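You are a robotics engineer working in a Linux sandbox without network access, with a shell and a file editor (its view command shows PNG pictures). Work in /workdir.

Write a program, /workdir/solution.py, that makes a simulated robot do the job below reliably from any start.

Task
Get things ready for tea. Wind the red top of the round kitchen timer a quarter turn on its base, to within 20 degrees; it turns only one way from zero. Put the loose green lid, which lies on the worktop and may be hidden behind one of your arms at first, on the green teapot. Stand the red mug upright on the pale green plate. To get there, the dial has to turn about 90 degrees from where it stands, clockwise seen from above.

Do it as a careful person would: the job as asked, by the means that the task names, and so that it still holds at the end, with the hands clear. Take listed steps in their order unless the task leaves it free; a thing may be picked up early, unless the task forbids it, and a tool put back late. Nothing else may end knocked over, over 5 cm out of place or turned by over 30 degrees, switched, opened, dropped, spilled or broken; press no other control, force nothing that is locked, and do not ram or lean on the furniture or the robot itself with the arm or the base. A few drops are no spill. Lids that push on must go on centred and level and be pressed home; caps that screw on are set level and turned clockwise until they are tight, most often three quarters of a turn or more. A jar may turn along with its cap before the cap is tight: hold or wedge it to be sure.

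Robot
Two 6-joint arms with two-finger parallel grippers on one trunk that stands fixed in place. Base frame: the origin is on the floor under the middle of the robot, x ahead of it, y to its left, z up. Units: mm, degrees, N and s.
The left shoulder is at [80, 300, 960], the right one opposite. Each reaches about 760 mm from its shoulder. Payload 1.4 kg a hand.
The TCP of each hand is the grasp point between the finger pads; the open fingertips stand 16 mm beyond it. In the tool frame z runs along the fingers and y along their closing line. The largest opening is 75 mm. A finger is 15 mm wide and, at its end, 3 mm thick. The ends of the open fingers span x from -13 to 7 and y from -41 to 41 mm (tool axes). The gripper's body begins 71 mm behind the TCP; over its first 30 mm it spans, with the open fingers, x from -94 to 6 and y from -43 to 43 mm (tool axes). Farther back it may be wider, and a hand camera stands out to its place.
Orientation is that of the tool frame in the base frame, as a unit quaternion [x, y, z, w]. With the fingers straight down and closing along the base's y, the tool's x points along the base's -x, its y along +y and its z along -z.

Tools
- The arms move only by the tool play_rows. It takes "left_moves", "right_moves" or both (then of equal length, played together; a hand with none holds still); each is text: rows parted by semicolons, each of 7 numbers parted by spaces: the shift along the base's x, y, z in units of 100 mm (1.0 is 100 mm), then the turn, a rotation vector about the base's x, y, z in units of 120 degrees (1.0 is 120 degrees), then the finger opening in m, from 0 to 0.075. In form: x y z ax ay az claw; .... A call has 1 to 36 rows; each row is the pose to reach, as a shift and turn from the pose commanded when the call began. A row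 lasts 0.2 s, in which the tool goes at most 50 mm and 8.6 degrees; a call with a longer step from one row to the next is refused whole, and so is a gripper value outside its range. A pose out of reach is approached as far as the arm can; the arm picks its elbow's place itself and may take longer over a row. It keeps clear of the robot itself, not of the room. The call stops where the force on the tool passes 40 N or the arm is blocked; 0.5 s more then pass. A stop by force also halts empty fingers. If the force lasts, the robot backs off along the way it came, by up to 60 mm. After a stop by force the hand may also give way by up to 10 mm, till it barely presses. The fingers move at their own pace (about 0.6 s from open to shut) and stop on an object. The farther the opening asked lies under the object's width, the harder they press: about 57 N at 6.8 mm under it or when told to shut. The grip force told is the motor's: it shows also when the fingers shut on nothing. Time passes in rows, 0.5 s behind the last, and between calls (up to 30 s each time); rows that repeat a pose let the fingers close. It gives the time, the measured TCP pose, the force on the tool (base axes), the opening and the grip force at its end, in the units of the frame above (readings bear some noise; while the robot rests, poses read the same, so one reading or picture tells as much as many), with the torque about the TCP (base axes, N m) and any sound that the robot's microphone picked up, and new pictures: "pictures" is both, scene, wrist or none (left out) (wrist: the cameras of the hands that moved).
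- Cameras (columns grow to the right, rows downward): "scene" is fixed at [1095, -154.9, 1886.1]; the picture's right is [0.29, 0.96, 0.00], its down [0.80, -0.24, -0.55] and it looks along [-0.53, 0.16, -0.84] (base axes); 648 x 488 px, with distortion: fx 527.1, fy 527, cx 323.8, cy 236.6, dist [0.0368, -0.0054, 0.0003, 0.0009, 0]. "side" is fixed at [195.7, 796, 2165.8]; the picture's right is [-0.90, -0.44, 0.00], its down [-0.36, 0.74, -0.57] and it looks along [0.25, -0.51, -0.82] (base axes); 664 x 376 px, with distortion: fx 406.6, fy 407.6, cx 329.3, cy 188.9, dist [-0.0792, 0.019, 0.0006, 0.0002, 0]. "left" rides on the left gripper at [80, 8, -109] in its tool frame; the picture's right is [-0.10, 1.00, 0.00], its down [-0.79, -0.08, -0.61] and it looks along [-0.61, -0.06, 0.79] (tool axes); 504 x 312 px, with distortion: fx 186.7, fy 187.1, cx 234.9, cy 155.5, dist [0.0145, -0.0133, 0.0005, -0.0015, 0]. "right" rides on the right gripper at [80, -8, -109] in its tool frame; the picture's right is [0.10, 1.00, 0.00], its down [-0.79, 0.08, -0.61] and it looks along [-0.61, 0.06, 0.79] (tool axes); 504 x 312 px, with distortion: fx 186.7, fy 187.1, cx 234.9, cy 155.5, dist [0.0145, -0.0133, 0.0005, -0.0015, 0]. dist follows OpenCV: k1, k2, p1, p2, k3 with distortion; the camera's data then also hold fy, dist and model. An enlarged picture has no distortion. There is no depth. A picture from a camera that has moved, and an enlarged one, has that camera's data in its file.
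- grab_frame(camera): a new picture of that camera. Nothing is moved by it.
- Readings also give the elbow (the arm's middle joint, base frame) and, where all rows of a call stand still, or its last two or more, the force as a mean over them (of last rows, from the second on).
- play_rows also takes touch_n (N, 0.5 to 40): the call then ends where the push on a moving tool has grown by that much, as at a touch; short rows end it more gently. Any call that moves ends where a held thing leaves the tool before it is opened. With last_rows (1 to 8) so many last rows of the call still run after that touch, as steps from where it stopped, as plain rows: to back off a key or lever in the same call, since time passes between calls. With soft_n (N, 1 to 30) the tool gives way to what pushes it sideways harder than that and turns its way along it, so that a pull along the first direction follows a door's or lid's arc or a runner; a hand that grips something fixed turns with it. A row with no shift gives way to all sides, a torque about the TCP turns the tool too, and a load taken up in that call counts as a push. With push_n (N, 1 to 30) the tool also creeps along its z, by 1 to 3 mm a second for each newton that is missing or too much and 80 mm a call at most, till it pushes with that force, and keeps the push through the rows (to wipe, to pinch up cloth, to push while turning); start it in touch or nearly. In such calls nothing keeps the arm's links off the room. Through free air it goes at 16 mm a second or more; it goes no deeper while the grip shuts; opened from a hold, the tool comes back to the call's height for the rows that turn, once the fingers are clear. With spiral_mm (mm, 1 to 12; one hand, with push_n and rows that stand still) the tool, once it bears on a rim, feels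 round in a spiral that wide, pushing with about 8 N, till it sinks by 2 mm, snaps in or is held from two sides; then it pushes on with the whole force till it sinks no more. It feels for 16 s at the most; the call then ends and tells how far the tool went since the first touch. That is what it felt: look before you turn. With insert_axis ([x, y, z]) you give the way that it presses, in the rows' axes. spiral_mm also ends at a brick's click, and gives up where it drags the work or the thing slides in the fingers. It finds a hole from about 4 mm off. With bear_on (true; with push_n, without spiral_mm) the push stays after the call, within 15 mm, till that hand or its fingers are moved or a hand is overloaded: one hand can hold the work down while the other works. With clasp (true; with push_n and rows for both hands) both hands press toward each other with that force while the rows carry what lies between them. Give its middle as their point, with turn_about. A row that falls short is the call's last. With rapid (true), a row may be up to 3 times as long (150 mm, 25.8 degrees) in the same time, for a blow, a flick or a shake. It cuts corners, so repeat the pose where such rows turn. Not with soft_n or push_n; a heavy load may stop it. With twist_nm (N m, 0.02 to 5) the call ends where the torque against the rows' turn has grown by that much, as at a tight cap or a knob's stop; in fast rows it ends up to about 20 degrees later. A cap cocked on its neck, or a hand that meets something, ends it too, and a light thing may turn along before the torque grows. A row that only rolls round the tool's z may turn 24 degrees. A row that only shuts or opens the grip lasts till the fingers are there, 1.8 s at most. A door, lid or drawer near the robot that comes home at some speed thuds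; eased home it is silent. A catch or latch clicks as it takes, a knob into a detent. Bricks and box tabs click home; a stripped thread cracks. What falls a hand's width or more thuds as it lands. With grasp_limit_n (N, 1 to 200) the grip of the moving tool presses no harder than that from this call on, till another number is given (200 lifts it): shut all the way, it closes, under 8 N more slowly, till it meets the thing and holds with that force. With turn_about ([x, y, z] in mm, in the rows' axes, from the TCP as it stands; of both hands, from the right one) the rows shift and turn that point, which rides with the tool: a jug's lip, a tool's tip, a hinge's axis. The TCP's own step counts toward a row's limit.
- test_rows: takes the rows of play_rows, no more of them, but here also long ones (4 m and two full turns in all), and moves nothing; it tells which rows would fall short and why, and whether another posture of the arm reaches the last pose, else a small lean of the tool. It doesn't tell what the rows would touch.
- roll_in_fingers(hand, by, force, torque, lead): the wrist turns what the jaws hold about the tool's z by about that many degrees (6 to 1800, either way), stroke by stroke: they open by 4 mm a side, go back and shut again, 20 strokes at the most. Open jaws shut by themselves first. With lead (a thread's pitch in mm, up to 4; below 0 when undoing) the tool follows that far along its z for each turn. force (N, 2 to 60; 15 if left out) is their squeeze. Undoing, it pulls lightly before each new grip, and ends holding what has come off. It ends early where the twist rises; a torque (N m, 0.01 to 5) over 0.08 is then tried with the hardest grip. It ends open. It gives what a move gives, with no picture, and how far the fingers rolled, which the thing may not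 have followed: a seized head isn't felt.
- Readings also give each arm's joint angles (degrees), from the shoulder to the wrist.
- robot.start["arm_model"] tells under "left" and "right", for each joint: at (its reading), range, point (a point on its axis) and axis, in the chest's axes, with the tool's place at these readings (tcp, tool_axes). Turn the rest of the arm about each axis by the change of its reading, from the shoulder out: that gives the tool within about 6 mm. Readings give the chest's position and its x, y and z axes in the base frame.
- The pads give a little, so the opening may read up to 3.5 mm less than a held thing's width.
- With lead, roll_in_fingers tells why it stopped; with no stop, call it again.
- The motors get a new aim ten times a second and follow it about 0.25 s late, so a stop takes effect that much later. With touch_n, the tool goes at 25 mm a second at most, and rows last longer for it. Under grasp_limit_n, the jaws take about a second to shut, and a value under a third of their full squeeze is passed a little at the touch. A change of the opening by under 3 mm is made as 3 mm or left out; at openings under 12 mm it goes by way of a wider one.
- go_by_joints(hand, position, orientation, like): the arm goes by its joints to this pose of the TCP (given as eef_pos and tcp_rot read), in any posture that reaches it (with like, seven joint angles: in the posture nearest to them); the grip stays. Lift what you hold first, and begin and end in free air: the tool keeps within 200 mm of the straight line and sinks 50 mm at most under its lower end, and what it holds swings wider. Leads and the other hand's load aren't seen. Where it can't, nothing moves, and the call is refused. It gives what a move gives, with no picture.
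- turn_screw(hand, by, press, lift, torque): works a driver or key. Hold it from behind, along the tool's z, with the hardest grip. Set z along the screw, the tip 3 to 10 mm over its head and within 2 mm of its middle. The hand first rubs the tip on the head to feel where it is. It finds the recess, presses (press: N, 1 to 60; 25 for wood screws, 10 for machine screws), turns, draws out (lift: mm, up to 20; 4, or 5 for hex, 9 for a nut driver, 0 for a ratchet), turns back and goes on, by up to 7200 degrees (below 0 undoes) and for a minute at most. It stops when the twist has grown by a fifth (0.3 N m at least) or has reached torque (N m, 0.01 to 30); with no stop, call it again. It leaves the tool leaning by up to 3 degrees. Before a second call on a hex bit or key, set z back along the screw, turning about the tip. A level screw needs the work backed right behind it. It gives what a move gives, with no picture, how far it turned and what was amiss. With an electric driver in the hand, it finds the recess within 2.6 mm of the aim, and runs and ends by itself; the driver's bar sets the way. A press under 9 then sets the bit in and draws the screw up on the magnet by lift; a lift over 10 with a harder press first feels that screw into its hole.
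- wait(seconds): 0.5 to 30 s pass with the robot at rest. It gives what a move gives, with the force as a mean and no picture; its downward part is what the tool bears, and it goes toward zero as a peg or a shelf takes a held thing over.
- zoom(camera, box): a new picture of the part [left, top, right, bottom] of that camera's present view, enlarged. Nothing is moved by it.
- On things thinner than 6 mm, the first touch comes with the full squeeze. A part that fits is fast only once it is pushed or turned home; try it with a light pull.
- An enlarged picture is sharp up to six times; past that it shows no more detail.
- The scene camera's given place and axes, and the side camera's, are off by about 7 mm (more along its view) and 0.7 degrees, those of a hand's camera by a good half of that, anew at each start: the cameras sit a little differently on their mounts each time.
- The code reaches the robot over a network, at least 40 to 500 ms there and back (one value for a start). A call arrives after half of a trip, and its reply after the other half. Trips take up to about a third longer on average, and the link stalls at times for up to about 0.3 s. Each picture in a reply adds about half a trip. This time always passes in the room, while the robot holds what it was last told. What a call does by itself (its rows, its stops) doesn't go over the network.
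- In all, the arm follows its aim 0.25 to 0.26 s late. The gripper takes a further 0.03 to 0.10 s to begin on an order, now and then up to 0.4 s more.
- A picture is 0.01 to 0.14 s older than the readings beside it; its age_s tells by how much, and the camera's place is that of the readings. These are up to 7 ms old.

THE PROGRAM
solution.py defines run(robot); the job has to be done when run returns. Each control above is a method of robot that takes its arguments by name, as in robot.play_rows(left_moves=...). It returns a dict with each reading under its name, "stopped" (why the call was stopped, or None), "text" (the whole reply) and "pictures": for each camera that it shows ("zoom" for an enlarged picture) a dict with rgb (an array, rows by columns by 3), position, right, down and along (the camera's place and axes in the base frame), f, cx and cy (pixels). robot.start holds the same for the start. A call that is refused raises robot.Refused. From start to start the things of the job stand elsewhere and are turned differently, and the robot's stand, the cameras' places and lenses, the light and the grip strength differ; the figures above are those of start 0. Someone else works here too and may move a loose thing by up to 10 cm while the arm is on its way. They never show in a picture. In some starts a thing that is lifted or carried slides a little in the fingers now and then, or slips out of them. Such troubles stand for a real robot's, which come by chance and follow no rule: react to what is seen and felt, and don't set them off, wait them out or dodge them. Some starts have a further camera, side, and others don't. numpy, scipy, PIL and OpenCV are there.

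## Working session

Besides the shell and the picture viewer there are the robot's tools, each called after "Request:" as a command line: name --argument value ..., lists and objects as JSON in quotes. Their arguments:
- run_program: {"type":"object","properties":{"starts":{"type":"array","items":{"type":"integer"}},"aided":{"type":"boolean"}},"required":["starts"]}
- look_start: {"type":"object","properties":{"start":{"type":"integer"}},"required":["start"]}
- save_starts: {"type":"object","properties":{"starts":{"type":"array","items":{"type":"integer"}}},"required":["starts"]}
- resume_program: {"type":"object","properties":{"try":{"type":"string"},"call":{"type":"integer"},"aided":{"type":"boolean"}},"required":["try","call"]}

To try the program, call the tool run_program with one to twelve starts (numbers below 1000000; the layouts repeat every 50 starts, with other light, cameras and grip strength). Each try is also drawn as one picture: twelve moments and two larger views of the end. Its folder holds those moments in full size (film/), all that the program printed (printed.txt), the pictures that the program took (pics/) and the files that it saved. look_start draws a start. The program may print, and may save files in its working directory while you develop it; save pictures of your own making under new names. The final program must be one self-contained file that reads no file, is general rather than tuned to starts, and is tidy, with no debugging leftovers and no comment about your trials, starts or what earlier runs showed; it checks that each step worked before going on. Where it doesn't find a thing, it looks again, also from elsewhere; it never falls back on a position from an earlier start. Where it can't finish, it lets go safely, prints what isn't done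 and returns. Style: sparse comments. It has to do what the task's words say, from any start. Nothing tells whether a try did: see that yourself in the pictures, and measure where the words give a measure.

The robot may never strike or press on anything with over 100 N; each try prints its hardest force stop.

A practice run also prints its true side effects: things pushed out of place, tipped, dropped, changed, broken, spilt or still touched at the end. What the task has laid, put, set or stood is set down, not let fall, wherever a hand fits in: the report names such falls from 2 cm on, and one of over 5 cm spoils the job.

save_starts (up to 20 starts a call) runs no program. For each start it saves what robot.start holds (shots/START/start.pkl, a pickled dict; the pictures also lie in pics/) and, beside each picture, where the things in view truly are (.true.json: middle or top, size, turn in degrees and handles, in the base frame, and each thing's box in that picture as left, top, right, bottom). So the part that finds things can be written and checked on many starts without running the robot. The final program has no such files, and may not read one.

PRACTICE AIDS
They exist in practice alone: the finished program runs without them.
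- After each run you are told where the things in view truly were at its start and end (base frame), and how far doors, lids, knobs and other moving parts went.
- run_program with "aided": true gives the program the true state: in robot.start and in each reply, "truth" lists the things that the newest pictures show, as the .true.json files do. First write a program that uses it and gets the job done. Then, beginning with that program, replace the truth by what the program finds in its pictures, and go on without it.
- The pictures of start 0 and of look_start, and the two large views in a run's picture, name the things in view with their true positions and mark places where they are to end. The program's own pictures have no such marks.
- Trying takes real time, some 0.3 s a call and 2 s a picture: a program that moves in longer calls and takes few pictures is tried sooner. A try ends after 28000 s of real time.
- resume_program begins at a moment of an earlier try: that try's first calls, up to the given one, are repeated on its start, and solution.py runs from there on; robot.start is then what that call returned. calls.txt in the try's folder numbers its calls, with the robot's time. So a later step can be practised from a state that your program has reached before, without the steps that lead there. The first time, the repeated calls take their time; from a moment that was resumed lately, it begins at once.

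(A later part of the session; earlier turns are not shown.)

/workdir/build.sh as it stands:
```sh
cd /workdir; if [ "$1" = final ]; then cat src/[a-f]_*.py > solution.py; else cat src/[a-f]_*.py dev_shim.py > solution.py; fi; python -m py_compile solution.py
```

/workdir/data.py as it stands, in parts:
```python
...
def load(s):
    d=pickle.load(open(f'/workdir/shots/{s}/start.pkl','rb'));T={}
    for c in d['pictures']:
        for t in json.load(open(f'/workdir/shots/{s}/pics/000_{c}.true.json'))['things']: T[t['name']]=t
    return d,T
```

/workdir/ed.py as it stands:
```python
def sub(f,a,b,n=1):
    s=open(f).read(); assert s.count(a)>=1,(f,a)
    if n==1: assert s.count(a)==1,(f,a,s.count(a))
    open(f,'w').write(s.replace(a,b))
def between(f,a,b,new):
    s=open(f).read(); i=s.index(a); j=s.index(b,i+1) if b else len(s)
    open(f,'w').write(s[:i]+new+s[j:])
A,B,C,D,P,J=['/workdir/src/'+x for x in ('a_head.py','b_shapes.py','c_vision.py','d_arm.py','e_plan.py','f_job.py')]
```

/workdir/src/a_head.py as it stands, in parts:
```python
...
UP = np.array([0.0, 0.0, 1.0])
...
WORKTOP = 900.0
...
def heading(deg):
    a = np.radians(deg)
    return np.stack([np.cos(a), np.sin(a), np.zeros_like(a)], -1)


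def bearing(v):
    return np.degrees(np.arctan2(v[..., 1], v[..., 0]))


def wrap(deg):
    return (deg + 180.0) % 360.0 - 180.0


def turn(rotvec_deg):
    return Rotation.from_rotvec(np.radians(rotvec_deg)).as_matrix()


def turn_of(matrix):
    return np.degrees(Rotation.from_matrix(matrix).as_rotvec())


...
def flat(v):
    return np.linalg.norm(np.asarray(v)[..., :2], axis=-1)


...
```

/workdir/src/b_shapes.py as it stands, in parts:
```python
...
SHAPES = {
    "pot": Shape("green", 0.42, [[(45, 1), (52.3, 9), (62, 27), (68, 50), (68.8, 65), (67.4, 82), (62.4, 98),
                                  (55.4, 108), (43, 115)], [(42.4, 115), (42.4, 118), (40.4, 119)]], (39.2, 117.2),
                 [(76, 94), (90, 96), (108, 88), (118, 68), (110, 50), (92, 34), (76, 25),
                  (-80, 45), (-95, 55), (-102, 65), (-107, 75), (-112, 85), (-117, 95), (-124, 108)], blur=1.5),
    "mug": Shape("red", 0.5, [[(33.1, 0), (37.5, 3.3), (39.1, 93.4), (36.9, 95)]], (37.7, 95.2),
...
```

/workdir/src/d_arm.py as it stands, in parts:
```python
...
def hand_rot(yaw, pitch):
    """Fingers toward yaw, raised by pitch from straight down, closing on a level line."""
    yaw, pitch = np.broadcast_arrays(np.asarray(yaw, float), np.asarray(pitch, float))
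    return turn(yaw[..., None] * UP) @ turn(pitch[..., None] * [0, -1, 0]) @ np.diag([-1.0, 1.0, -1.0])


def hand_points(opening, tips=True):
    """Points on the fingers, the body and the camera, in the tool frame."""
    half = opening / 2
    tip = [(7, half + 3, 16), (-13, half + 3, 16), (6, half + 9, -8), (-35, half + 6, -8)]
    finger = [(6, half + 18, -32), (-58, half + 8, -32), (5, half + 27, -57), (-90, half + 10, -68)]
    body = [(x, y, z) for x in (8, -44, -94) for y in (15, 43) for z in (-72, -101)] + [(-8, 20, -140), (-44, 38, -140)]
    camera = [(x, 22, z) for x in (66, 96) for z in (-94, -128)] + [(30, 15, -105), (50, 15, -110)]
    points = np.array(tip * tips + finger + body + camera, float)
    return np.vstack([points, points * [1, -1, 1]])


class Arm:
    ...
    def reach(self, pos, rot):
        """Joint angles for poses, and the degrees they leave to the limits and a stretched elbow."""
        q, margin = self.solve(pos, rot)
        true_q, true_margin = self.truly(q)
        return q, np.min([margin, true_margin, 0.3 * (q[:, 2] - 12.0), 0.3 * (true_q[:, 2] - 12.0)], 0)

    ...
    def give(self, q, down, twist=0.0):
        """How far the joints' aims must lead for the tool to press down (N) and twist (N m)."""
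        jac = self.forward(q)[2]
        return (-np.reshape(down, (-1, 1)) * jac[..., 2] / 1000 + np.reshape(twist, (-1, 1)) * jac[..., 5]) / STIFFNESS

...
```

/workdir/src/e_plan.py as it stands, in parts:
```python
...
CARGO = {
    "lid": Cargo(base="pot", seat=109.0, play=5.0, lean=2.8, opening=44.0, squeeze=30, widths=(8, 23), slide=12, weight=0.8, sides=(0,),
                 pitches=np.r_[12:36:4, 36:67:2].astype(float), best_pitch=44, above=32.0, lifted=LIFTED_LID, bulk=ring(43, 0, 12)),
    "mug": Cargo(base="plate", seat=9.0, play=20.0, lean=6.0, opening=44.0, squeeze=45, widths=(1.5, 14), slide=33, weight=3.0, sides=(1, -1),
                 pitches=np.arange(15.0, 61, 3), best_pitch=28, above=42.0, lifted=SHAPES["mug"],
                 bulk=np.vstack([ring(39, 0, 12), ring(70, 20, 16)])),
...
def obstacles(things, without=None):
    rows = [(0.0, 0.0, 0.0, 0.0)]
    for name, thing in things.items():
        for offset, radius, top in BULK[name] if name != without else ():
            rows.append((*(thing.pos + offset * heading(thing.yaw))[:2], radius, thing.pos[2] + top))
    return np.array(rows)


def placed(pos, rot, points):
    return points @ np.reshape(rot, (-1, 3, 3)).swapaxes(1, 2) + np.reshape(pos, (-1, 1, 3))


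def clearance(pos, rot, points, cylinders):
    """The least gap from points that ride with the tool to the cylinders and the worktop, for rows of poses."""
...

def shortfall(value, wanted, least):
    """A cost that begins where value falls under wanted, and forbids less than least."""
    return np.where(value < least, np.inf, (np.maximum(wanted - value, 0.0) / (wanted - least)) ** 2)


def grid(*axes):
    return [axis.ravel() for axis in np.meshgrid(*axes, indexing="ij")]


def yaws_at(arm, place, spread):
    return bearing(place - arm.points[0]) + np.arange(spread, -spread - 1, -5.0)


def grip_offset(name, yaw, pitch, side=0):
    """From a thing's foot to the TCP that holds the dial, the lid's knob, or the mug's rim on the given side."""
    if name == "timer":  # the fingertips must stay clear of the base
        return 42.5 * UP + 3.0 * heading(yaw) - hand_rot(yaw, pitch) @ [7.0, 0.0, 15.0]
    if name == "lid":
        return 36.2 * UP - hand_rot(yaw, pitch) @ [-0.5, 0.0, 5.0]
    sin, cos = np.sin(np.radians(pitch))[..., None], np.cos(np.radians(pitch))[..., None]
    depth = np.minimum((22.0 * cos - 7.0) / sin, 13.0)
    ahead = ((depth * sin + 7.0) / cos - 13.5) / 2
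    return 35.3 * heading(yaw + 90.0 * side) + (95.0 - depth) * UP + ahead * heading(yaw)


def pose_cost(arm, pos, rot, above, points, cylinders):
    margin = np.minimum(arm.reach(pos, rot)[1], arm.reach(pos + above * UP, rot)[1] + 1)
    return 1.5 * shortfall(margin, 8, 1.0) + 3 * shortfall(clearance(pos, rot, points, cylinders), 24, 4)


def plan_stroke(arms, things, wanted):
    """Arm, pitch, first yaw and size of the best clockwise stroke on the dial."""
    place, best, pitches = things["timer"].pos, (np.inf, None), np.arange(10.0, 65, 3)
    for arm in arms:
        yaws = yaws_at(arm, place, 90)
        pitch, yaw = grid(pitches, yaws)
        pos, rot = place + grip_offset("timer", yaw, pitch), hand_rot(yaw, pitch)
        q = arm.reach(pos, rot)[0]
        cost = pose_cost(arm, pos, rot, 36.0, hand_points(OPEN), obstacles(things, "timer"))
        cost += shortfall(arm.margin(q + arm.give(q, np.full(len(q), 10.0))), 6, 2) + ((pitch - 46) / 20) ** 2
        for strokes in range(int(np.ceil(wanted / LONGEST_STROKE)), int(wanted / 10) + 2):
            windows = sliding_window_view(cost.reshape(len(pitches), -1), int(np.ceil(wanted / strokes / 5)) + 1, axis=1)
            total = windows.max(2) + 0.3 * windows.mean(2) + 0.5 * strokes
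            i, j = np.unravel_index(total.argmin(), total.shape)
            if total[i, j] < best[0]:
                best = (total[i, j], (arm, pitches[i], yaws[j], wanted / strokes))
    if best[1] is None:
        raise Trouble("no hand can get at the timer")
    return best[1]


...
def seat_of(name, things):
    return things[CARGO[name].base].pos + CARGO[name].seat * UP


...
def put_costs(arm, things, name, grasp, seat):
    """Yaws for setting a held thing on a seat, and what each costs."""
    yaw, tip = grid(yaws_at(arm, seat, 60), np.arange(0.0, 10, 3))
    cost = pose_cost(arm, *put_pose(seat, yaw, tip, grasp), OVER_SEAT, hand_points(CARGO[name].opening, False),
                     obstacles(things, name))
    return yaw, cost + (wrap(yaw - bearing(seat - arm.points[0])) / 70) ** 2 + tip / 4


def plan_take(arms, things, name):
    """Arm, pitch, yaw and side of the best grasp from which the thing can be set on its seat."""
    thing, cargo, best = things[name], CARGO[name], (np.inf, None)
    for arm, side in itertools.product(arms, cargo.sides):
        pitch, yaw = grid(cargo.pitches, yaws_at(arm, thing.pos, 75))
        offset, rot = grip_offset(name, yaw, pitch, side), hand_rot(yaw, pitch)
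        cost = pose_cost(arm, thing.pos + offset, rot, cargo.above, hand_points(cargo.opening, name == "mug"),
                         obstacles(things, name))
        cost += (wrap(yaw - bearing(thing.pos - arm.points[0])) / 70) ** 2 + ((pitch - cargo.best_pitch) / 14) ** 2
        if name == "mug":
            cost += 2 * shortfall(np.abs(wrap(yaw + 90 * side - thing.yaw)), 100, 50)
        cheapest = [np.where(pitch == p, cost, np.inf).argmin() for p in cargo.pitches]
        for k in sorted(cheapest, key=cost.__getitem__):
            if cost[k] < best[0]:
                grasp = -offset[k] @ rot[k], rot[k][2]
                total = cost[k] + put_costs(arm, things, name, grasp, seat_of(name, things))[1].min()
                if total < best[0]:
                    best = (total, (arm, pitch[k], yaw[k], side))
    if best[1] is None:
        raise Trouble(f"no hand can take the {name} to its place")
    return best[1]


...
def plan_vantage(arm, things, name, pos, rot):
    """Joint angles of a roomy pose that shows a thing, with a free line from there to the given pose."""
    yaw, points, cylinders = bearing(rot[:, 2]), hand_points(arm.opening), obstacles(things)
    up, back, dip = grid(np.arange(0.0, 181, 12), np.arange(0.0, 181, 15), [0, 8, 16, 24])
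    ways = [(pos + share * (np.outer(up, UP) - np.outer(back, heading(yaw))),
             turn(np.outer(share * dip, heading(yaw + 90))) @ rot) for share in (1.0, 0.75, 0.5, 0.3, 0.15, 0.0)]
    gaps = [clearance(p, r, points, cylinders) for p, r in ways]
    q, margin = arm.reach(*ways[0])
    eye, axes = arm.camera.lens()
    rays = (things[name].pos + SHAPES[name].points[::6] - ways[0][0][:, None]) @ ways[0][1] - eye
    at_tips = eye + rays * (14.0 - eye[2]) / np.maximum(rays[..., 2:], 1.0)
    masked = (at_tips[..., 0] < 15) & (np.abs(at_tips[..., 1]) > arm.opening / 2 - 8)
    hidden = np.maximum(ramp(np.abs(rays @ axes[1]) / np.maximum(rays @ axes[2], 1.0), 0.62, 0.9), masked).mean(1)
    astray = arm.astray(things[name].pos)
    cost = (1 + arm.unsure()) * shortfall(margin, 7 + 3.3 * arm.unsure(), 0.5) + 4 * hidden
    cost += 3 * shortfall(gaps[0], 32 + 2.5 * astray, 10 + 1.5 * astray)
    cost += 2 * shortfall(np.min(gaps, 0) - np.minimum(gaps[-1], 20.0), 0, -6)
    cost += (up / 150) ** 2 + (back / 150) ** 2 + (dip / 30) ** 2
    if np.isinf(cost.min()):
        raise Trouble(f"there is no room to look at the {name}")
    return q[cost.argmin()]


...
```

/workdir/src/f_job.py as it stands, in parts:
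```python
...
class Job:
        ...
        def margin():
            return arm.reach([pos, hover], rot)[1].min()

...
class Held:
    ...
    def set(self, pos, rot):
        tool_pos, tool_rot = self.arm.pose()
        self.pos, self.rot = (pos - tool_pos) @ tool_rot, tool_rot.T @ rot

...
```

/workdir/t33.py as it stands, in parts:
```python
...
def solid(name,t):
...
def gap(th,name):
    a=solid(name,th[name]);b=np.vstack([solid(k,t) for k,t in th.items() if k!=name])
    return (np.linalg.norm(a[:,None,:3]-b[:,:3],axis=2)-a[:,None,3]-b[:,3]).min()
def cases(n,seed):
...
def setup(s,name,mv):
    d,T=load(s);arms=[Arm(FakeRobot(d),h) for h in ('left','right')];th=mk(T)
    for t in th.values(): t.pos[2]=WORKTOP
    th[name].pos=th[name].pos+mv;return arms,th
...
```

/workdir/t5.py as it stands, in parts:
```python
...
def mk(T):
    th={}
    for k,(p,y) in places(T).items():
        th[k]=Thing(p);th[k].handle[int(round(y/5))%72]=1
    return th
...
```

```bash
cd /workdir && cat > t45.py <<'E'
from t33 import *
def dense(opening):
    P=hand_points(opening);h=len(P)//2;p=P[:h]
    E=[(0,1),(0,2),(1,3),(2,3),(2,4),(3,5),(4,5),(4,6),(5,7),(6,7)]
    e=np.vstack([np.linspace(p[a],p[b],6) for a,b in E]);return np.vstack([P,e,e*[1,-1,1]])
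def true_gap(th,name,pos,rot,opening):
    b=np.vstack([solid(k,t) for k,t in th.items() if k!=name]);a=dense(opening)@rot.T+pos
    return (np.linalg.norm(a[:,None]-b[:,:3],axis=2)-b[:,3]).min()
def check(arms,th,which):
    bad=[]
    if 'timer' in which:
        try:
            a,pitch,yaw,size=plan_stroke(arms,th,103);p=th['timer'].pos+grip_offset('timer',yaw,pitch);R=hand_rot(yaw,pitch)
            g=min(true_gap(th,'timer',th['timer'].pos+grip_offset('timer',y,pitch),hand_rot(y,pitch),75) for y in (yaw,yaw-size/2,yaw-size))
            if g<7: bad.append('timer gap %.0f'%g)
            plan_vantage(a,th,'timer',p+32*UP,R)
        except Trouble as e: bad.append(str(e))
    for n in ('lid','mug'):
        if n not in which: continue
        try:
            a,pitch,yaw,side=plan_take(arms,th,n);p=th[n].pos+grip_offset(n,yaw,pitch,side);R=hand_rot(yaw,pitch)
            g=min(true_gap(th,n,p+u*UP,R,CARGO[n].opening) for u in (0,15,30))
            if g<7: bad.append(n+' gap %.0f'%g)
            plan_vantage(a,th,n,p+CARGO[n].above*UP,R)
        except Trouble as e: bad.append(str(e))
    return bad
if __name__=='__main__':
  seed,N=int(sys.argv[1]),int(sys.argv[2]);nb=0;t0=time.time()
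  if seed==0:
    rng=np.random.default_rng(N)
    for s in range(40):
        arms,th=setup(s,'timer',0) if 'timer' in mk(load(s)[1]) else (None,{})
        if len(th)<5: print(s,'lacks',set(SHAPES)-set(th));continue
        e=np.r_[rng.normal(0,12,2),0]
        for t in th.values(): t.pos=t.pos+e
        bad=check(arms,th,('timer','lid','mug'))
        if bad: print(s,e[:2],bad,flush=True);nb+=1
  else:
    for i,(s,name,mv) in enumerate(cases(N,seed)):
        arms,th=setup(s,name,mv)
        bad=check(arms,th,{'timer':('timer','mug'),'mug':('timer','mug'),'pot':('timer','lid'),'lid':('lid',),'plate':('mug',)}[name])
        if bad: print(seed,i,s,name,mv[:2],th[name].pos[:2],'gap %.0f'%gap(th,name),'dist',[int(flat(th[name].pos-a.points[0])) for a in arms],bad,flush=True);nb+=1
  print('bad',nb,'time %.0f'%(time.time()-t0))
E
export OMP_NUM_THREADS=1; (python t45.py 0 1 > o1.txt &) ; python t45.py 1 200 > o2.txt; cat o1.txt o2.txt
```

```text
22 [-1.18  1.15] ['there is no room to look at the timer']
28 [10.97 -0.24] ['there is no room to look at the timer']
30 [0.65 3.27] ['there is no room to look at the timer']
bad 3 time 79
1 8 23 pot [  1.48 -77.98] [ 625.33 -202.97] gap 31 dist [756, 573] ['no hand can take the lid to its place']
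1 20 24 timer [-61.02  56.99] [584.98 177.99] gap 17 dist [538, 709] ['timer gap -0']
1 73 22 mug [-53.42  39.18] [541.58 279.18] gap 74 dist [481, 753] ['there is no room to look at the timer']
1 75 36 timer [99.25  1.71] [710.25  29.71] gap 68 dist [704, 728] ['timer gap 7']
1 100 1 pot [30.58 89.04] [ 520.39 -169.01] gap 7 dist [657, 478] ['no hand can get at the timer']
1 107 24 mug [ 29.77 -82.33] [561.33 163.5 ] gap 25 dist [519, 682] ['no hand can get at the timer']
1 117 27 mug [60.74 37.06] [729.39 153.25] gap 101 dist [685, 808] ['no hand can take the mug to its place']
1 161 30 pot [-39.05 -55.11] [ 548.37 -210.14] gap 73 dist [706, 496] ['there is no room to look at the timer']
1 170 35 pot [ 55.9  -65.32] [ 666.03 -187.2 ] gap 34 dist [777, 616] ['there is no room to look at the timer']
1 178 13 timer [ 34.38 -74.2 ] [557.38  12.8 ] gap 17 dist [574, 587] ['no hand can get at the timer']
1 183 23 timer [ 63.3  -29.22] [674.3   39.78] gap 33 dist [667, 702] ['timer gap 7']
bad 11 time 227
```

```bash
cd /workdir && cat > e1.py <<'E'
from ed import *
sub(P,'''        cost += shortfall(arm.margin(q + arm.give(q, np.full(len(q), 10.0))), 6, 2) + ((pitch - 46) / 20) ** 2
''','''        cost += shortfall(arm.margin(q + arm.give(q, np.full(len(q), 10.0))), 6, 2)
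        cost += ((pitch - 46) / 20) ** 2 + (askew(arm, place, yaw) / 120) ** 2
''')
sub(P,'''def grip_offset(''','''def askew(arm, place, yaw):
    return wrap(yaw - bearing(place - arm.points[0]))


def grip_offset(''')
sub(P,"(wrap(yaw - bearing(seat - arm.points[0])) / 70) ** 2","(askew(arm, seat, yaw) / 70) ** 2")
sub(P,"(wrap(yaw - bearing(thing.pos - arm.points[0])) / 70) ** 2","(askew(arm, thing.pos, yaw) / 70) ** 2")
sub(P,'''        cost = pose_cost(arm, thing.pos + offset, rot, cargo.above, hand_points(cargo.opening, name == "mug"),
                         obstacles(things, name))
''','''        cost = pose_cost(arm, thing.pos + offset, rot, cargo.above, hand_points(cargo.opening), obstacles(things, name))
''')
sub(P,'''    up, back, dip = grid(np.arange(0.0, 181, 12), np.arange(0.0, 181, 15), [0, 8, 16, 24])
    ways = [(pos + share * (np.outer(up, UP) - np.outer(back, heading(yaw))),
             turn(np.outer(share * dip, heading(yaw + 90))) @ rot) for share in (1.0, 0.75, 0.5, 0.3, 0.15, 0.0)]
''','''    up, back, dip, swing = grid(np.arange(0.0, 181, 12), np.arange(0.0, 181, 20), [0, 8, 16, 24], [0, askew(arm, pos, yaw) / 2])
    turns = turn_of(turn(np.outer(-swing, UP)) @ turn(np.outer(dip, heading(yaw + 90))))
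    ways = [(pos + share * (np.outer(up, UP) - back[:, None] * heading(yaw - swing)), turn(share * turns) @ rot)
            for share in (1.0, 0.75, 0.5, 0.3, 0.15, 0.0)]
''')
sub(P,"(back / 150) ** 2 + (dip / 30) ** 2","(back / 150) ** 2 + (dip / 30) ** 2 + (swing / 40) ** 2")
sub(D,'''    tip = [(7, half + 3, 16), (-13, half + 3, 16), (6, half + 9, -8), (-35, half + 6, -8)]
    finger = [(6, half + 18, -32), (-58, half + 8, -32), (5, half + 27, -57), (-90, half + 10, -68)]
''','''    tip = [(7, half + 3, 16), (-13, half + 3, 16), (7, half + 6, 4), (-24, half + 5, 4), (6, half + 9, -8), (-35, half + 6, -8)]
    finger = [(6, half + 13, -20), (6, half + 18, -32), (-58, half + 8, -32), (5, half + 27, -57), (-90, half + 10, -68)]
''')
E
python e1.py; sed -i 's/E=\[(0,1),(0,2),(1,3),(2,3),(2,4),(3,5),(4,5),(4,6),(5,7),(6,7)\]/E=[(0,1),(0,4),(1,5),(4,5),(4,7),(5,8),(7,8),(7,9),(8,10),(9,10)]/' t45.py
export OMP_NUM_THREADS=1; (python t45.py 0 1 > o1.txt; python t45.py 2 100 >> o1.txt) & python t45.py 1 200 > o2.txt; wait; cat o1.txt o2.txt
```

```text
bad 0 time 112
2 5 23 pot [ 15.21 -93.88] [ 639.05 -218.88] gap 16 dist [777, 584] ['no hand can take the lid to its place']
2 9 23 pot [ 52.91 -62.26] [ 676.76 -187.25] gap 18 dist [786, 627] ['no hand can take the lid to its place']
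2 14 23 pot [ 48.66 -82.06] [ 672.5  -207.05] gap 8 dist [795, 619] ['no hand can take the lid to its place']
2 68 24 lid [17.28 82.73] [ 662.28 -257.27] gap 32 dist [820, 603] ['no hand can take the lid to its place']
bad 4 time 147
1 8 23 pot [  1.48 -77.98] [ 625.33 -202.97] gap 31 dist [756, 573] ['no hand can take the lid to its place']
1 20 24 timer [-61.02  56.99] [584.98 177.99] gap 17 dist [538, 709] ['timer gap -0']
1 75 36 timer [99.25  1.71] [710.25  29.71] gap 68 dist [704, 728] ['timer gap 7']
1 100 1 pot [30.58 89.04] [ 520.39 -169.01] gap 7 dist [657, 478] ['no hand can get at the timer']
1 107 24 mug [ 29.77 -82.33] [561.33 163.5 ] gap 25 dist [519, 682] ['no hand can get at the timer']
1 117 27 mug [60.74 37.06] [729.39 153.25] gap 101 dist [685, 808] ['no hand can take the mug to its place']
1 178 13 timer [ 34.38 -74.2 ] [557.38  12.8 ] gap 17 dist [574, 587] ['no hand can get at the timer']
1 183 23 timer [ 63.3  -29.22] [674.3   39.78] gap 33 dist [667, 702] ['timer gap 7']
bad 8 time 297
```

```bash
cd /workdir && cat > t46.py <<'E'
from t45 import *
def why(seed,i):
    s,name,mv=cases(i+1,seed)[i];arms,th=setup(s,name,mv);arm=arms[1];n='lid';cargo=CARGO[n];t=th[n]
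    print('case',s,name,'lid',t.pos[:2],'pot',th['pot'].pos[:2],th['pot'].yaw,'rel',flat(t.pos-th['pot'].pos).round(),bearing(t.pos-th['pot'].pos).round())
    for op in (44,32):
      pitch,yaw=grid(cargo.pitches,yaws_at(arm,t.pos,75));off,rot=grip_offset(n,yaw,pitch),hand_rot(yaw,pitch)
      m=np.minimum(arm.reach(t.pos+off,rot)[1],arm.reach(t.pos+off+32*UP,rot)[1]+1);c=clearance(t.pos+off,rot,hand_points(op),obstacles(th,n))
      ok=m>1;k=np.where(ok,c,-99).argmax();print(op,'best clear',c[k].round(1),pitch[k],yaw[k].round(),'true',true_gap(th,n,t.pos+off[k],rot[k],op).round(1))
      pc=[]
      for p in cargo.pitches:
        k=np.where(ok&(pitch==p),c,-99).argmax();g=-off[k]@rot[k],rot[k][2]
        pc.append('%d:%.0f/%.0f'%(p,np.where(ok&(pitch==p),c,-99)[k],put_costs(arm,th,n,g,seat_of(n,th))[1].min()))
      print(' '.join(pc))
for a in ((2,5),(2,9),(2,14),(2,68),(1,8)): why(*a)
E
python t46.py
```

```text
case 23 pot lid [ 681. -329.] pot [ 639.05 -218.88] 265.0 rel 118.0 -69.0
44 best clear 0.5 54.0 7.0 true 3.6
12:-99/inf 16:-99/inf 20:-99/inf 24:-99/inf 28:-99/inf 32:-99/inf 36:-99/inf 38:-99/inf 40:-99/inf 42:-99/inf 44:-2/2 46:-1/1 48:-1/0 50:-0/0 52:0/0 54:0/0 56:-0/0 58:-1/0 60:-1/0 62:-3/0 64:-7/0 66:-12/0
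32 best clear 1.3 60.0 2.0 true -0.1
12:-99/inf 16:-99/inf 20:-99/inf 24:-99/inf 28:-99/inf 32:-99/inf 36:-99/inf 38:-99/inf 40:-99/inf 42:-99/inf 44:-2/2 46:-1/1 48:-0/0 50:0/0 52:0/0 54:1/0 56:1/0 58:1/0 60:1/0 62:-3/0 64:-7/0 66:-12/0
case 23 pot lid [ 681. -329.] pot [ 676.76 -187.25] 265.0 rel 142.0 -88.0
44 best clear -2.8 50.0 -33.0 true 1.6
12:-99/inf 16:-99/inf 20:-99/inf 24:-99/inf 28:-99/inf 32:-99/inf 36:-99/inf 38:-99/inf 40:-99/inf 42:-99/inf 44:-6/inf 46:-6/3 48:-4/2 50:-3/2 52:-3/2 54:-3/1 56:-3/0 58:-3/0 60:-3/0 62:-3/0 64:-7/0 66:-12/0
32 best clear -0.6 50.0 32.0 true 2.0
12:-99/inf 16:-99/inf 20:-99/inf 24:-99/inf 28:-99/inf 32:-99/inf 36:-99/inf 38:-99/inf 40:-99/inf 42:-99/inf 44:-5/inf 46:-3/3 48:-2/2 50:-1/2 52:-1/2 54:-1/1 56:-2/0 58:-2/0 60:-2/0 62:-3/0 64:-7/0 66:-12/0
case 23 pot lid [ 681. -329.] pot [ 672.5  -207.05] 265.0 rel 122.0 -86.0
44 best clear -4.1 44.0 -3.0 true 1.2
12:-99/inf 16:-99/inf 20:-99/inf 24:-99/inf 28:-99/inf 32:-99/inf 36:-99/inf 38:-99/inf 40:-99/inf 42:-99/inf 44:-4/inf 46:-4/2 48:-4/2 50:-4/2 52:-4/1 54:-4/1 56:-5/0 58:-5/0 60:-5/0 62:-5/0 64:-7/0 66:-12/0
32 best clear -3.4 62.0 -13.0 true -0.7
12:-99/inf 16:-99/inf 20:-99/inf 24:-99/inf 28:-99/inf 32:-99/inf 36:-99/inf 38:-99/inf 40:-99/inf 42:-99/inf 44:-4/inf 46:-4/2 48:-4/2 50:-4/2 52:-4/1 54:-4/1 56:-4/0 58:-4/0 60:-4/0 62:-3/0 64:-7/0 66:-12/0
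case 24 lid lid [ 662.28 -257.27] pot [ 589.74 -146.99] 265.0 rel 132.0 -57.0
44 best clear 4.0 40.0 19.0 true 7.9
12:-99/inf 16:-99/inf 20:-99/inf 24:-99/inf 28:-99/inf 32:-99/inf 36:-99/inf 38:-99/inf 40:4/1 42:3/0 44:2/0 46:-0/0 48:-0/0 50:-1/0 52:-1/0 54:-1/0 56:3/0 58:3/0 60:2/0 62:-3/0 64:-7/0 66:-12/0
32 best clear 9.1 56.0 54.0 true 12.9
12:-99/inf 16:-99/inf 20:-99/inf 24:-99/inf 28:-99/inf 32:-99/inf 36:-99/inf 38:-99/inf 40:7/1 42:5/0 44:3/0 46:-0/0 48:-0/0 50:-1/0 52:5/0 54:4/0 56:9/0 58:7/0 60:2/0 62:-3/0 64:-7/0 66:-12/0
case 23 pot lid [ 681. -329.] pot [ 625.33 -202.97] 265.0 rel 138.0 -66.0
44 best clear 2.1 60.0 47.0 true 10.0
12:-99/inf 16:-99/inf 20:-99/inf 24:-99/inf 28:-99/inf 32:-99/inf 36:-99/inf 38:-99/inf 40:-99/inf 42:-99/inf 44:-2/1 46:-4/0 48:-5/0 50:-4/0 52:-4/0 54:-4/0 56:2/0 58:1/0 60:2/0 62:-3/0 64:-7/0 66:-12/0
32 best clear 5.6 58.0 42.0 true 7.1
12:-99/inf 16:-99/inf 20:-99/inf 24:-99/inf 28:-99/inf 32:-99/inf 36:-99/inf 38:-99/inf 40:-99/inf 42:-99/inf 44:-2/1 46:-4/0 48:-4/0 50:-5/0 52:-3/0 54:-2/0 56:5/0 58:6/0 60:2/0 62:-3/0 64:-7/0 66:-12/0
```

```bash
cd /workdir && cat > e1.py <<'E'
from ed import *
between(P,'def pose_cost(','def plan_stroke(','''def pose_cost(arm, pos, rot, above, points, cylinders):
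    """What speaks against poses and those above them. Only as a last resort may the hand brush another thing."""
    margin = np.minimum(arm.reach(pos, rot)[1], arm.reach(pos + above * UP, rot)[1] + 1)
    gap = np.where(placed(pos, rot, points)[..., 2].min(1) < WORKTOP + 4, -np.inf, clearance(pos, rot, points, cylinders))
    return 1.5 * shortfall(margin, 8, 1.0) + 6.5 * shortfall(gap, 24, -5) + 15 * shortfall(gap, 5, -5)


''')
E
python e1.py
export OMP_NUM_THREADS=1; (python t45.py 2 100 > o1.txt; python t45.py 3 100 >> o1.txt) & python t45.py 1 200 > o2.txt; wait; cat o1.txt o2.txt
```

```text
2 5 23 pot [ 15.21 -93.88] [ 639.05 -218.88] gap 16 dist [777, 584] ['lid gap -1']
2 9 23 pot [ 52.91 -62.26] [ 676.76 -187.25] gap 18 dist [786, 627] ['lid gap -2']
2 14 23 pot [ 48.66 -82.06] [ 672.5  -207.05] gap 8 dist [795, 619] ['lid gap -1']
bad 3 time 153
3 4 16 pot [ -6.21 -81.17] [ 442.81 -326.99] gap 8 dist [734, 383] ['lid gap 4', 'there is no room to look at the lid']
3 8 7 mug [-15.06 -54.32] [573.93 146.35] gap 6 dist [536, 680] ['timer gap 3']
3 15 15 timer [-22.53  83.44] [604.47 117.44] gap 28 dist [574, 686] ['timer gap 6']
3 45 4 pot [ 7.73 92.81] [594.81 -65.49] gap 32 dist [647, 583] ['timer gap 4']
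3 52 20 mug [ 18.5  -80.58] [660.3   96.75] gap 5 dist [633, 719] ['timer gap 5']
3 83 16 pot [-29.01 -91.18] [ 420.02 -336.99] gap 10 dist [731, 361] ['lid gap 7', 'there is no room to look at the lid']
bad 6 time 153
1 8 23 pot [  1.48 -77.98] [ 625.33 -202.97] gap 31 dist [756, 573] ['lid gap 1']
1 20 24 timer [-61.02  56.99] [584.98 177.99] gap 17 dist [538, 709] ['timer gap -0']
1 75 36 timer [99.25  1.71] [710.25  29.71] gap 68 dist [704, 728] ['timer gap 7']
1 100 1 pot [30.58 89.04] [ 520.39 -169.01] gap 7 dist [657, 478] ['timer gap 2']
1 107 24 mug [ 29.77 -82.33] [561.33 163.5 ] gap 25 dist [519, 682] ['timer gap 0']
1 117 27 mug [60.74 37.06] [729.39 153.25] gap 101 dist [685, 808] ['no hand can take the mug to its place']
1 183 23 timer [ 63.3  -29.22] [674.3   39.78] gap 33 dist [667, 702] ['timer gap 3']
bad 7 time 305
```

```bash
cd /workdir && cat > t47.py <<'E'
from t45 import *
def why(seed,i):
    s,name,mv=cases(i+1,seed)[i];arms,th=setup(s,name,mv);n='lid'
    print({k:(t.pos[:2].round(),t.yaw) for k,t in th.items()})
    arm,pitch,yaw,side=plan_take(arms,th,n);pos=th[n].pos+grip_offset(n,yaw,pitch,side)+32*UP;rot=hand_rot(yaw,pitch);print(arm.side,pitch,yaw,askew(arm,pos,yaw));arm.opening=44
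    points,cylinders=hand_points(44),obstacles(th)
    up, back, dip, swing = grid(np.arange(0.0, 181, 12), np.arange(0.0, 181, 20), [0, 8, 16, 24], [0, askew(arm, pos, yaw) / 2])
    turns = turn_of(turn(np.outer(-swing, UP)) @ turn(np.outer(dip, heading(yaw + 90))))
    ways = [(pos + share * (np.outer(up, UP) - back[:, None] * heading(yaw - swing)), turn(share * turns) @ rot) for share in (1.0, 0.75, 0.5, 0.3, 0.15, 0.0)]
    gaps = np.array([clearance(p, r, points, cylinders) for p, r in ways]);q, margin = arm.reach(*ways[0])
    for k in np.argsort(-np.where(margin>.5,gaps[0],-99))[:8]: print(up[k],back[k],dip[k],swing[k].round(),margin[k].round(1),gaps[:,k].round())
    try: plan_vantage(arm,th,n,pos,rot);print('ok with 44')
    except Trouble as e: print(e)
why(3,4);why(3,83)
E
python t47.py
```

```text
{'timer': (array([439., -40.]), np.float64(320.0)), 'lid': (array([ 480., -447.]), np.float64(355.0)), 'pot': (array([ 443., -327.]), np.float64(290.0)), 'mug': (array([499., 174.]), np.float64(255.0)), 'plate': (array([461., 381.]), np.float64(310.0))}
right 16.0 -34.27789221928341 -15.062201559610543
120.0 180.0 0 -8.0 1.0 [82. 42.  9.  2. -5.  0.]
120.0 160.0 0 -8.0 0.9 [75. 38.  9.  1. -7.  0.]
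108.0 180.0 0 -8.0 4.0 [72. 34.  8.  1. -5.  0.]
108.0 160.0 0 -8.0 4.0 [65. 30.  8.  1. -7.  0.]
108.0 180.0 0 0.0 2.8 [64. 26. -2. -3. -8.  0.]
96.0 180.0 0 -8.0 6.8 [63. 27.  6. -2. -5.  0.]
108.0 140.0 0 -8.0 3.7 [59. 27. 10. -4. -7.  0.]
108.0 160.0 0 0.0 2.9 [56. 23. -2. -4. -9.  0.]
ok with 44
{'timer': (array([439., -40.]), np.float64(320.0)), 'lid': (array([ 480., -447.]), np.float64(355.0)), 'pot': (array([ 420., -337.]), np.float64(290.0)), 'mug': (array([499., 174.]), np.float64(255.0)), 'plate': (array([461., 381.]), np.float64(310.0))}
right 16.0 -19.27789221928341 0.0
120.0 180.0 0 0.0 1.4 [78. 38.  4. -7. -1. 14.]
120.0 180.0 0 0.0 1.4 [78. 38.  4. -7. -1. 14.]
120.0 160.0 0 0.0 1.3 [71. 34.  4. -1.  1. 14.]
120.0 160.0 0 0.0 1.3 [71. 34.  4. -1.  1. 14.]
108.0 180.0 0 0.0 4.3 [68. 30.  2. -7. -1. 14.]
108.0 180.0 0 0.0 4.3 [68. 30.  2. -7. -1. 14.]
120.0 140.0 0 0.0 0.8 [66. 31.  6. -6.  4. 14.]
120.0 140.0 0 0.0 0.8 [66. 31.  6. -6.  4. 14.]
there is no room to look at the lid
```

```bash
cd /workdir && cat > e1.py <<'E'
from ed import *
between(P,'def shortfall(','def grid(','''def shortfall(value, wanted, least, barred=np.inf):
    """A cost that begins where value falls under wanted, and bars less than least."""
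    return (np.maximum(wanted - value, 0.0) / (wanted - least)) ** 2 + np.where(value < least, barred, 0.0)


''')
sub(P,"shortfall(gaps[0], 32 + 2.5 * astray, 10 + 1.5 * astray)","shortfall(gaps[0], 32 + 2.5 * astray, 10 + 1.5 * astray, 8)")
sub(P,"np.minimum(gaps[-1], 20.0), 0, -6)","np.minimum(gaps[-1], 20.0), 0, -6, 8)")
E
python e1.py; python t47.py | grep -E 'ok|room'; sh build.sh
```

```text
ok with 44
ok with 44
```

Request:
run_program --starts '[22,28,0,34,35,37,38,39]' --aided true

```text
start 22: the program ran to its end; ended at 234 s after 140 calls; force stops 0; side effects: none; picture: runs/033_start22/film.png
truly, at the start (base frame, mm): dial middle [447.0, 110.0, 948.0], turned to 0.0 degrees (shut 0.0, open 355.0); teapot lid middle [604.0, -343.0, 920.0], turned 137.0 degrees; teapot middle [574.0, -122.0, 959.0], turned -105.0 degrees; mug middle [614.0, 240.0, 947.0], turned 0.0 degrees; side plate middle [497.0, 487.0, 910.0], turned 4.0 degrees; kitchen timer middle [447.0, 110.0, 917.0], turned -115.0 degrees
truly, at the end (base frame, mm): dial middle [447.0, 109.0, 948.0], turned to 81.6 degrees (shut 0.0, open 355.0); teapot lid middle [575.0, -126.0, 1029.0], turned 168.0 degrees; teapot middle [574.0, -122.0, 959.0], turned -105.0 degrees; mug middle [513.0, 498.0, 954.0], turned 34.0 degrees; side plate middle [497.0, 487.0, 910.0], turned 4.0 degrees; kitchen timer middle [447.0, 109.0, 917.0], turned -116.0 degrees
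truly, parts that move: dial turns from 0 (shut) to 355 (open) degrees: 0 at the start, 0 to 99.2 on the way, 81.6 at the end; spray rocker turns from 12 (shut) to 0 (open) degrees: 0 at the start, 0 to 0 on the way, 0 at the end; spray head slides from 0 (shut) to 150 (open) mm: -0 at the start, -0 to -0 on the way, -0 at the end; pause button slides from 3 (shut) to 0 (open) mm: -0 at the start, -0 to -0 on the way, -0 at the end; tap spout turns from -29 (shut) to 75 (open) degrees: -29.3 at the start, -29.3 to -29.3 on the way, -29.3 at the end
recover the right arm stopped: stopped in row 20 (right hand): the held thing left the tool; the commanded pose is now the measured one
recover the lid keeps moving
recover the lid keeps moving
recover the lid can't be set on its place as it is held

start 28: the program ran to its end; ended at 200 s after 109 calls; force stops 0; side effects: none; picture: runs/033_start28/film.png
truly, at the start (base frame, mm): dial middle [494.0, 130.0, 948.0], turned to 0.0 degrees (shut 0.0, open 355.0); teapot lid middle [655.0, -372.0, 920.0], turned 107.0 degrees; teapot middle [589.0, -160.0, 959.0], turned 50.0 degrees; mug middle [620.0, 104.0, 947.0], turned 10.0 degrees; side plate middle [624.0, 450.0, 910.0], turned -174.0 degrees; kitchen timer middle [494.0, 130.0, 917.0], turned 52.0 degrees
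truly, at the end (base frame, mm): dial middle [493.0, 131.0, 948.0], turned to 87.3 degrees (shut 0.0, open 355.0); teapot lid middle [593.0, -156.0, 1029.0], turned 128.0 degrees; teapot middle [589.0, -160.0, 959.0], turned 50.0 degrees; mug middle [635.0, 460.0, 954.0], turned 34.0 degrees; side plate middle [624.0, 450.0, 910.0], turned -174.0 degrees; kitchen timer middle [493.0, 131.0, 917.0], turned 52.0 degrees
truly, parts that move: dial turns from 0 (shut) to 355 (open) degrees: 0 at the start, 0 to 101.1 on the way, 87.3 at the end; spray rocker turns from 12 (shut) to 0 (open) degrees: 0 at the start, 0 to 0 on the way, 0 at the end; spray head slides from 0 (shut) to 150 (open) mm: -0 at the start, -0 to -0 on the way, -0 at the end; pause button slides from 3 (shut) to 0 (open) mm: -0 at the start, -0 to -0 on the way, -0 at the end; toaster browning dial turns from 0 (shut) to 250 (open) degrees: 100 at the start, 100 to 100 on the way, 100 at the end

start 0: the program ran to its end; ended at 182 s after 104 calls; force stops 0; side effects: none; picture: runs/033_start0/film.png
truly, at the start (base frame, mm): dial middle [573.0, 76.0, 948.0], turned to 0.0 degrees (shut 0.0, open 355.0); teapot lid middle [663.0, -386.0, 920.0], turned -42.0 degrees; teapot middle [596.0, -163.0, 959.0], turned -17.0 degrees; mug middle [669.0, 229.0, 947.0], turned -91.0 degrees; side plate middle [624.0, 443.0, 910.0], turned -79.0 degrees; kitchen timer middle [573.0, 76.0, 917.0], turned -14.0 degrees; sponge middle [825.0, -207.0, 914.0]
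truly, at the end (base frame, mm): dial middle [573.0, 76.0, 948.0], turned to 88.5 degrees (shut 0.0, open 355.0); teapot lid middle [599.0, -163.0, 1029.0], turned -20.0 degrees; teapot middle [596.0, -163.0, 959.0], turned -17.0 degrees; mug middle [625.0, 427.0, 954.0], turned -85.0 degrees; side plate middle [624.0, 443.0, 910.0], turned -79.0 degrees; kitchen timer middle [573.0, 76.0, 917.0], turned -15.0 degrees
truly, parts that move: dial turns from 0 (shut) to 355 (open) degrees: 0 at the start, 0 to 100.4 on the way, 88.5 at the end; spray rocker turns from 12 (shut) to 0 (open) degrees: 0 at the start, 0 to 0 on the way, 0 at the end; spray head slides from 0 (shut) to 150 (open) mm: -0 at the start, -0 to -0 on the way, -0 at the end; strainer knob slides from 0 (shut) to 4 (open) mm: 0 at the start, 0 to 0 on the way, 0 at the end; tap spout turns from -29 (shut) to 75 (open) degrees: -29.3 at the start, -29.3 to -29.3 on the way, -29.3 at the end; toaster browning dial turns from 0 (shut) to 250 (open) degrees: 100 at the start, 100 to 100 on the way, 100 at the end; toaster cancel button slides from 0 (shut) to 2 (open) mm: -0 at the start, -0 to -0 on the way, -0 at the end

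start 34: the program ran to its end; ended at 173 s after 114 calls; force stops 0; side effects: none; picture: runs/033_start34/film.png
truly, at the start (base frame, mm): dial middle [514.0, 92.0, 948.0], turned to 0.0 degrees (shut 0.0, open 355.0); teapot lid middle [645.0, -390.0, 920.0], turned -90.0 degrees; teapot middle [618.0, -177.0, 959.0], turned 139.0 degrees; mug middle [645.0, 186.0, 947.0], turned 85.0 degrees; side plate middle [609.0, 406.0, 910.0], turned 70.0 degrees; kitchen timer middle [514.0, 92.0, 917.0], turned 65.0 degrees
truly, at the end (base frame, mm): dial middle [514.0, 91.0, 948.0], turned to 88.8 degrees (shut 0.0, open 355.0); teapot lid middle [618.0, -174.0, 1029.0], turned -66.0 degrees; teapot middle [618.0, -177.0, 959.0], turned 139.0 degrees; mug middle [601.0, 420.0, 954.0], turned 124.0 degrees; side plate middle [609.0, 406.0, 910.0], turned 70.0 degrees; kitchen timer middle [514.0, 91.0, 917.0], turned 64.0 degrees
truly, parts that move: dial turns from 0 (shut) to 355 (open) degrees: 0 at the start, 0 to 100.3 on the way, 88.8 at the end; spray rocker turns from 12 (shut) to 0 (open) degrees: 0 at the start, 0 to 0 on the way, 0 at the end; spray head slides from 0 (shut) to 150 (open) mm: -0 at the start, -0 to -0 on the way, -0 at the end; pause button slides from 3 (shut) to 0 (open) mm: -0 at the start, -0 to -0 on the way, -0 at the end

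start 35: the program ran to its end; ended at 160 s after 97 calls; force stops 0; side effects: none; picture: runs/033_start35/film.png
truly, at the start (base frame, mm): dial middle [521.0, 188.0, 948.0], turned to 0.0 degrees (shut 0.0, open 355.0); teapot lid middle [639.0, -319.0, 920.0], turned 0.0 degrees; teapot middle [613.0, -121.0, 959.0], turned -163.0 degrees; mug middle [679.0, 240.0, 947.0], turned 100.0 degrees; side plate middle [629.0, 468.0, 910.0], turned -5.0 degrees; kitchen timer middle [521.0, 188.0, 917.0], turned -157.0 degrees
truly, at the end (base frame, mm): dial middle [521.0, 188.0, 948.0], turned to 89.5 degrees (shut 0.0, open 355.0); teapot lid middle [612.0, -122.0, 1029.0], turned 19.0 degrees; teapot middle [613.0, -121.0, 959.0], turned -162.0 degrees; mug middle [618.0, 480.0, 954.0], turned 144.0 degrees; side plate middle [629.0, 468.0, 910.0], turned -4.0 degrees; kitchen timer middle [521.0, 188.0, 917.0], turned -158.0 degrees
truly, parts that move: dial turns from 0 (shut) to 355 (open) degrees: 0 at the start, 0 to 100.3 on the way, 89.5 at the end; spray rocker turns from 12 (shut) to 0 (open) degrees: 0 at the start, 0 to 0 on the way, 0 at the end; spray head slides from 0 (shut) to 150 (open) mm: -0 at the start, -0 to -0 on the way, -0 at the end; pause button slides from 3 (shut) to 0 (open) mm: -0 at the start, -0 to -0 on the way, -0 at the end; tap spout turns from -29 (shut) to 75 (open) degrees: -29.3 at the start, -29.3 to -29.3 on the way, -29.3 at the end; tap temperature collar turns from 0 (shut) to 80 (open) degrees: 0 at the start, 0 to 0 on the way, 0 at the end; tap lever turns from 0 (shut) to 24 (open) degrees: 0 at the start, 0 to 0 on the way, 0 at the end; toaster browning dial turns from 0 (shut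) to 250 (open) degrees: 100 at the start, 100 to 100 on the way, 100 at the end

start 37: the program ran to its end; ended at 435 s after 194 calls; force stops 0; side effects: none; picture: runs/033_start37/film.png
truly, at the start (base frame, mm): dial middle [591.0, 88.0, 948.0], turned to 0.0 degrees (shut 0.0, open 355.0); teapot lid middle [668.0, -344.0, 920.0], turned 106.0 degrees; teapot middle [581.0, -164.0, 959.0], turned 157.0 degrees; mug middle [566.0, 235.0, 947.0], turned -158.0 degrees; side plate middle [568.0, 484.0, 910.0], turned -56.0 degrees; kitchen timer middle [591.0, 88.0, 917.0], turned 28.0 degrees; sponge middle [825.0, -166.0, 914.0]
truly, at the end (base frame, mm): dial middle [588.0, 89.0, 948.0], turned to 91.6 degrees (shut 0.0, open 355.0); teapot lid middle [580.0, -162.0, 1029.0], turned 116.0 degrees; teapot middle [581.0, -164.0, 959.0], turned 157.0 degrees; mug middle [556.0, 472.0, 954.0], turned -128.0 degrees; side plate middle [568.0, 484.0, 910.0], turned -56.0 degrees; kitchen timer middle [588.0, 89.0, 917.0], turned 26.0 degrees
truly, parts that move: dial turns from 0 (shut) to 355 (open) degrees: 0 at the start, 0 to 100.3 on the way, 91.6 at the end; spray rocker turns from 12 (shut) to 0 (open) degrees: 0 at the start, 0 to 0 on the way, 0 at the end; spray head slides from 0 (shut) to 150 (open) mm: -0 at the start, -0 to -0 on the way, -0 at the end; strainer knob slides from 0 (shut) to 4 (open) mm: 0 at the start, 0 to 0 on the way, 0 at the end; toaster browning dial turns from 0 (shut) to 250 (open) degrees: 100 at the start, 100 to 100 on the way, 100 at the end; top drawer slides from 0 (shut) to 475 (open) mm: 0 at the start, 0 to 0 on the way, 0 at the end
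recover the lid keeps moving
recover the right arm stopped: stopped in row 5 (right hand): the held thing left the tool; the commanded pose is now the measured one
recover the mug slides in the fingers
recover the mug keeps moving
recover the left arm stopped: stopped in row 6 (left hand): the held thing left the tool; the commanded pose is now the measured one

start 38: the program ran to its end; ended at 237 s after 120 calls; force stops 0; side effects: none; picture: runs/033_start38/film.png
truly, at the start (base frame, mm): dial middle [589.0, 107.0, 948.0], turned to 0.0 degrees (shut 0.0, open 355.0); teapot lid middle [690.0, -444.0, 920.0], turned 120.0 degrees; teapot middle [631.0, -212.0, 959.0], turned 163.0 degrees; mug middle [599.0, 234.0, 947.0], turned -15.0 degrees; side plate middle [614.0, 447.0, 910.0], turned 134.0 degrees; kitchen timer middle [589.0, 107.0, 917.0], turned -73.0 degrees
truly, at the end (base frame, mm): dial middle [589.0, 107.0, 948.0], turned to 86.5 degrees (shut 0.0, open 355.0); teapot lid middle [628.0, -210.0, 1029.0], turned 140.0 degrees; teapot middle [631.0, -212.0, 959.0], turned 163.0 degrees; mug middle [628.0, 455.0, 954.0], turned 21.0 degrees; side plate middle [614.0, 447.0, 910.0], turned 134.0 degrees; kitchen timer middle [589.0, 107.0, 917.0], turned -76.0 degrees
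truly, parts that move: dial turns from 0 (shut) to 355 (open) degrees: 0 at the start, 0 to 99.7 on the way, 86.5 at the end; spray rocker turns from 12 (shut) to 0 (open) degrees: 0 at the start, 0 to 0 on the way, 0 at the end; spray head slides from 0 (shut) to 150 (open) mm: -0 at the start, -0 to -0 on the way, -0 at the end; top drawer slides from 0 (shut) to 475 (open) mm: 0 at the start, 0 to 0 on the way, 0 at the end; toaster browning dial turns from 0 (shut) to 250 (open) degrees: 100 at the start, 100 to 100 on the way, 100 at the end; toaster cancel button slides from 0 (shut) to 2 (open) mm: -0 at the start, -0 to -0 on the way, -0 at the end

start 39: the program ran to its end; ended at 240 s after 129 calls; force stops 0; side effects: none; picture: runs/033_start39/film.png
truly, at the start (base frame, mm): dial middle [556.0, 23.0, 948.0], turned to 0.0 degrees (shut 0.0, open 355.0); teapot lid middle [670.0, -390.0, 920.0], turned 45.0 degrees; teapot middle [617.0, -174.0, 959.0], turned 164.0 degrees; mug middle [602.0, 244.0, 947.0], turned 42.0 degrees; side plate middle [560.0, 527.0, 910.0], turned 14.0 degrees; kitchen timer middle [556.0, 23.0, 917.0], turned -121.0 degrees; sponge middle [825.0, -267.0, 914.0]
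truly, at the end (base frame, mm): dial middle [556.0, 24.0, 948.0], turned to 83.6 degrees (shut 0.0, open 355.0); teapot lid middle [613.0, -172.0, 1029.0], turned 67.0 degrees; teapot middle [617.0, -174.0, 959.0], turned 164.0 degrees; mug middle [567.0, 543.0, 954.0], turned 75.0 degrees; side plate middle [560.0, 527.0, 910.0], turned 14.0 degrees; kitchen timer middle [556.0, 24.0, 917.0], turned -122.0 degrees
truly, parts that move: dial turns from 0 (shut) to 355 (open) degrees: 0 at the start, 0 to 101 on the way, 83.6 at the end; spray rocker turns from 12 (shut) to 0 (open) degrees: 0 at the start, 0 to 0 on the way, 0 at the end; spray head slides from 0 (shut) to 150 (open) mm: -0 at the start, -0 to -0 on the way, -0 at the end; pause button slides from 3 (shut) to 0 (open) mm: -0 at the start, -0 to -0 on the way, -0 at the end; toaster browning dial turns from 0 (shut) to 250 (open) degrees: 100 at the start, 100 to 100 on the way, 100 at the end; top drawer slides from 0 (shut) to 475 (open) mm: 0 at the start, 0 to 0 on the way, 0 at the end; toaster cancel button slides from 0 (shut) to 2 (open) mm: -0 at the start, -0 to -0 on the way, -0 at the end
recover the lid is hard to reach
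recover the mug keeps moving
```

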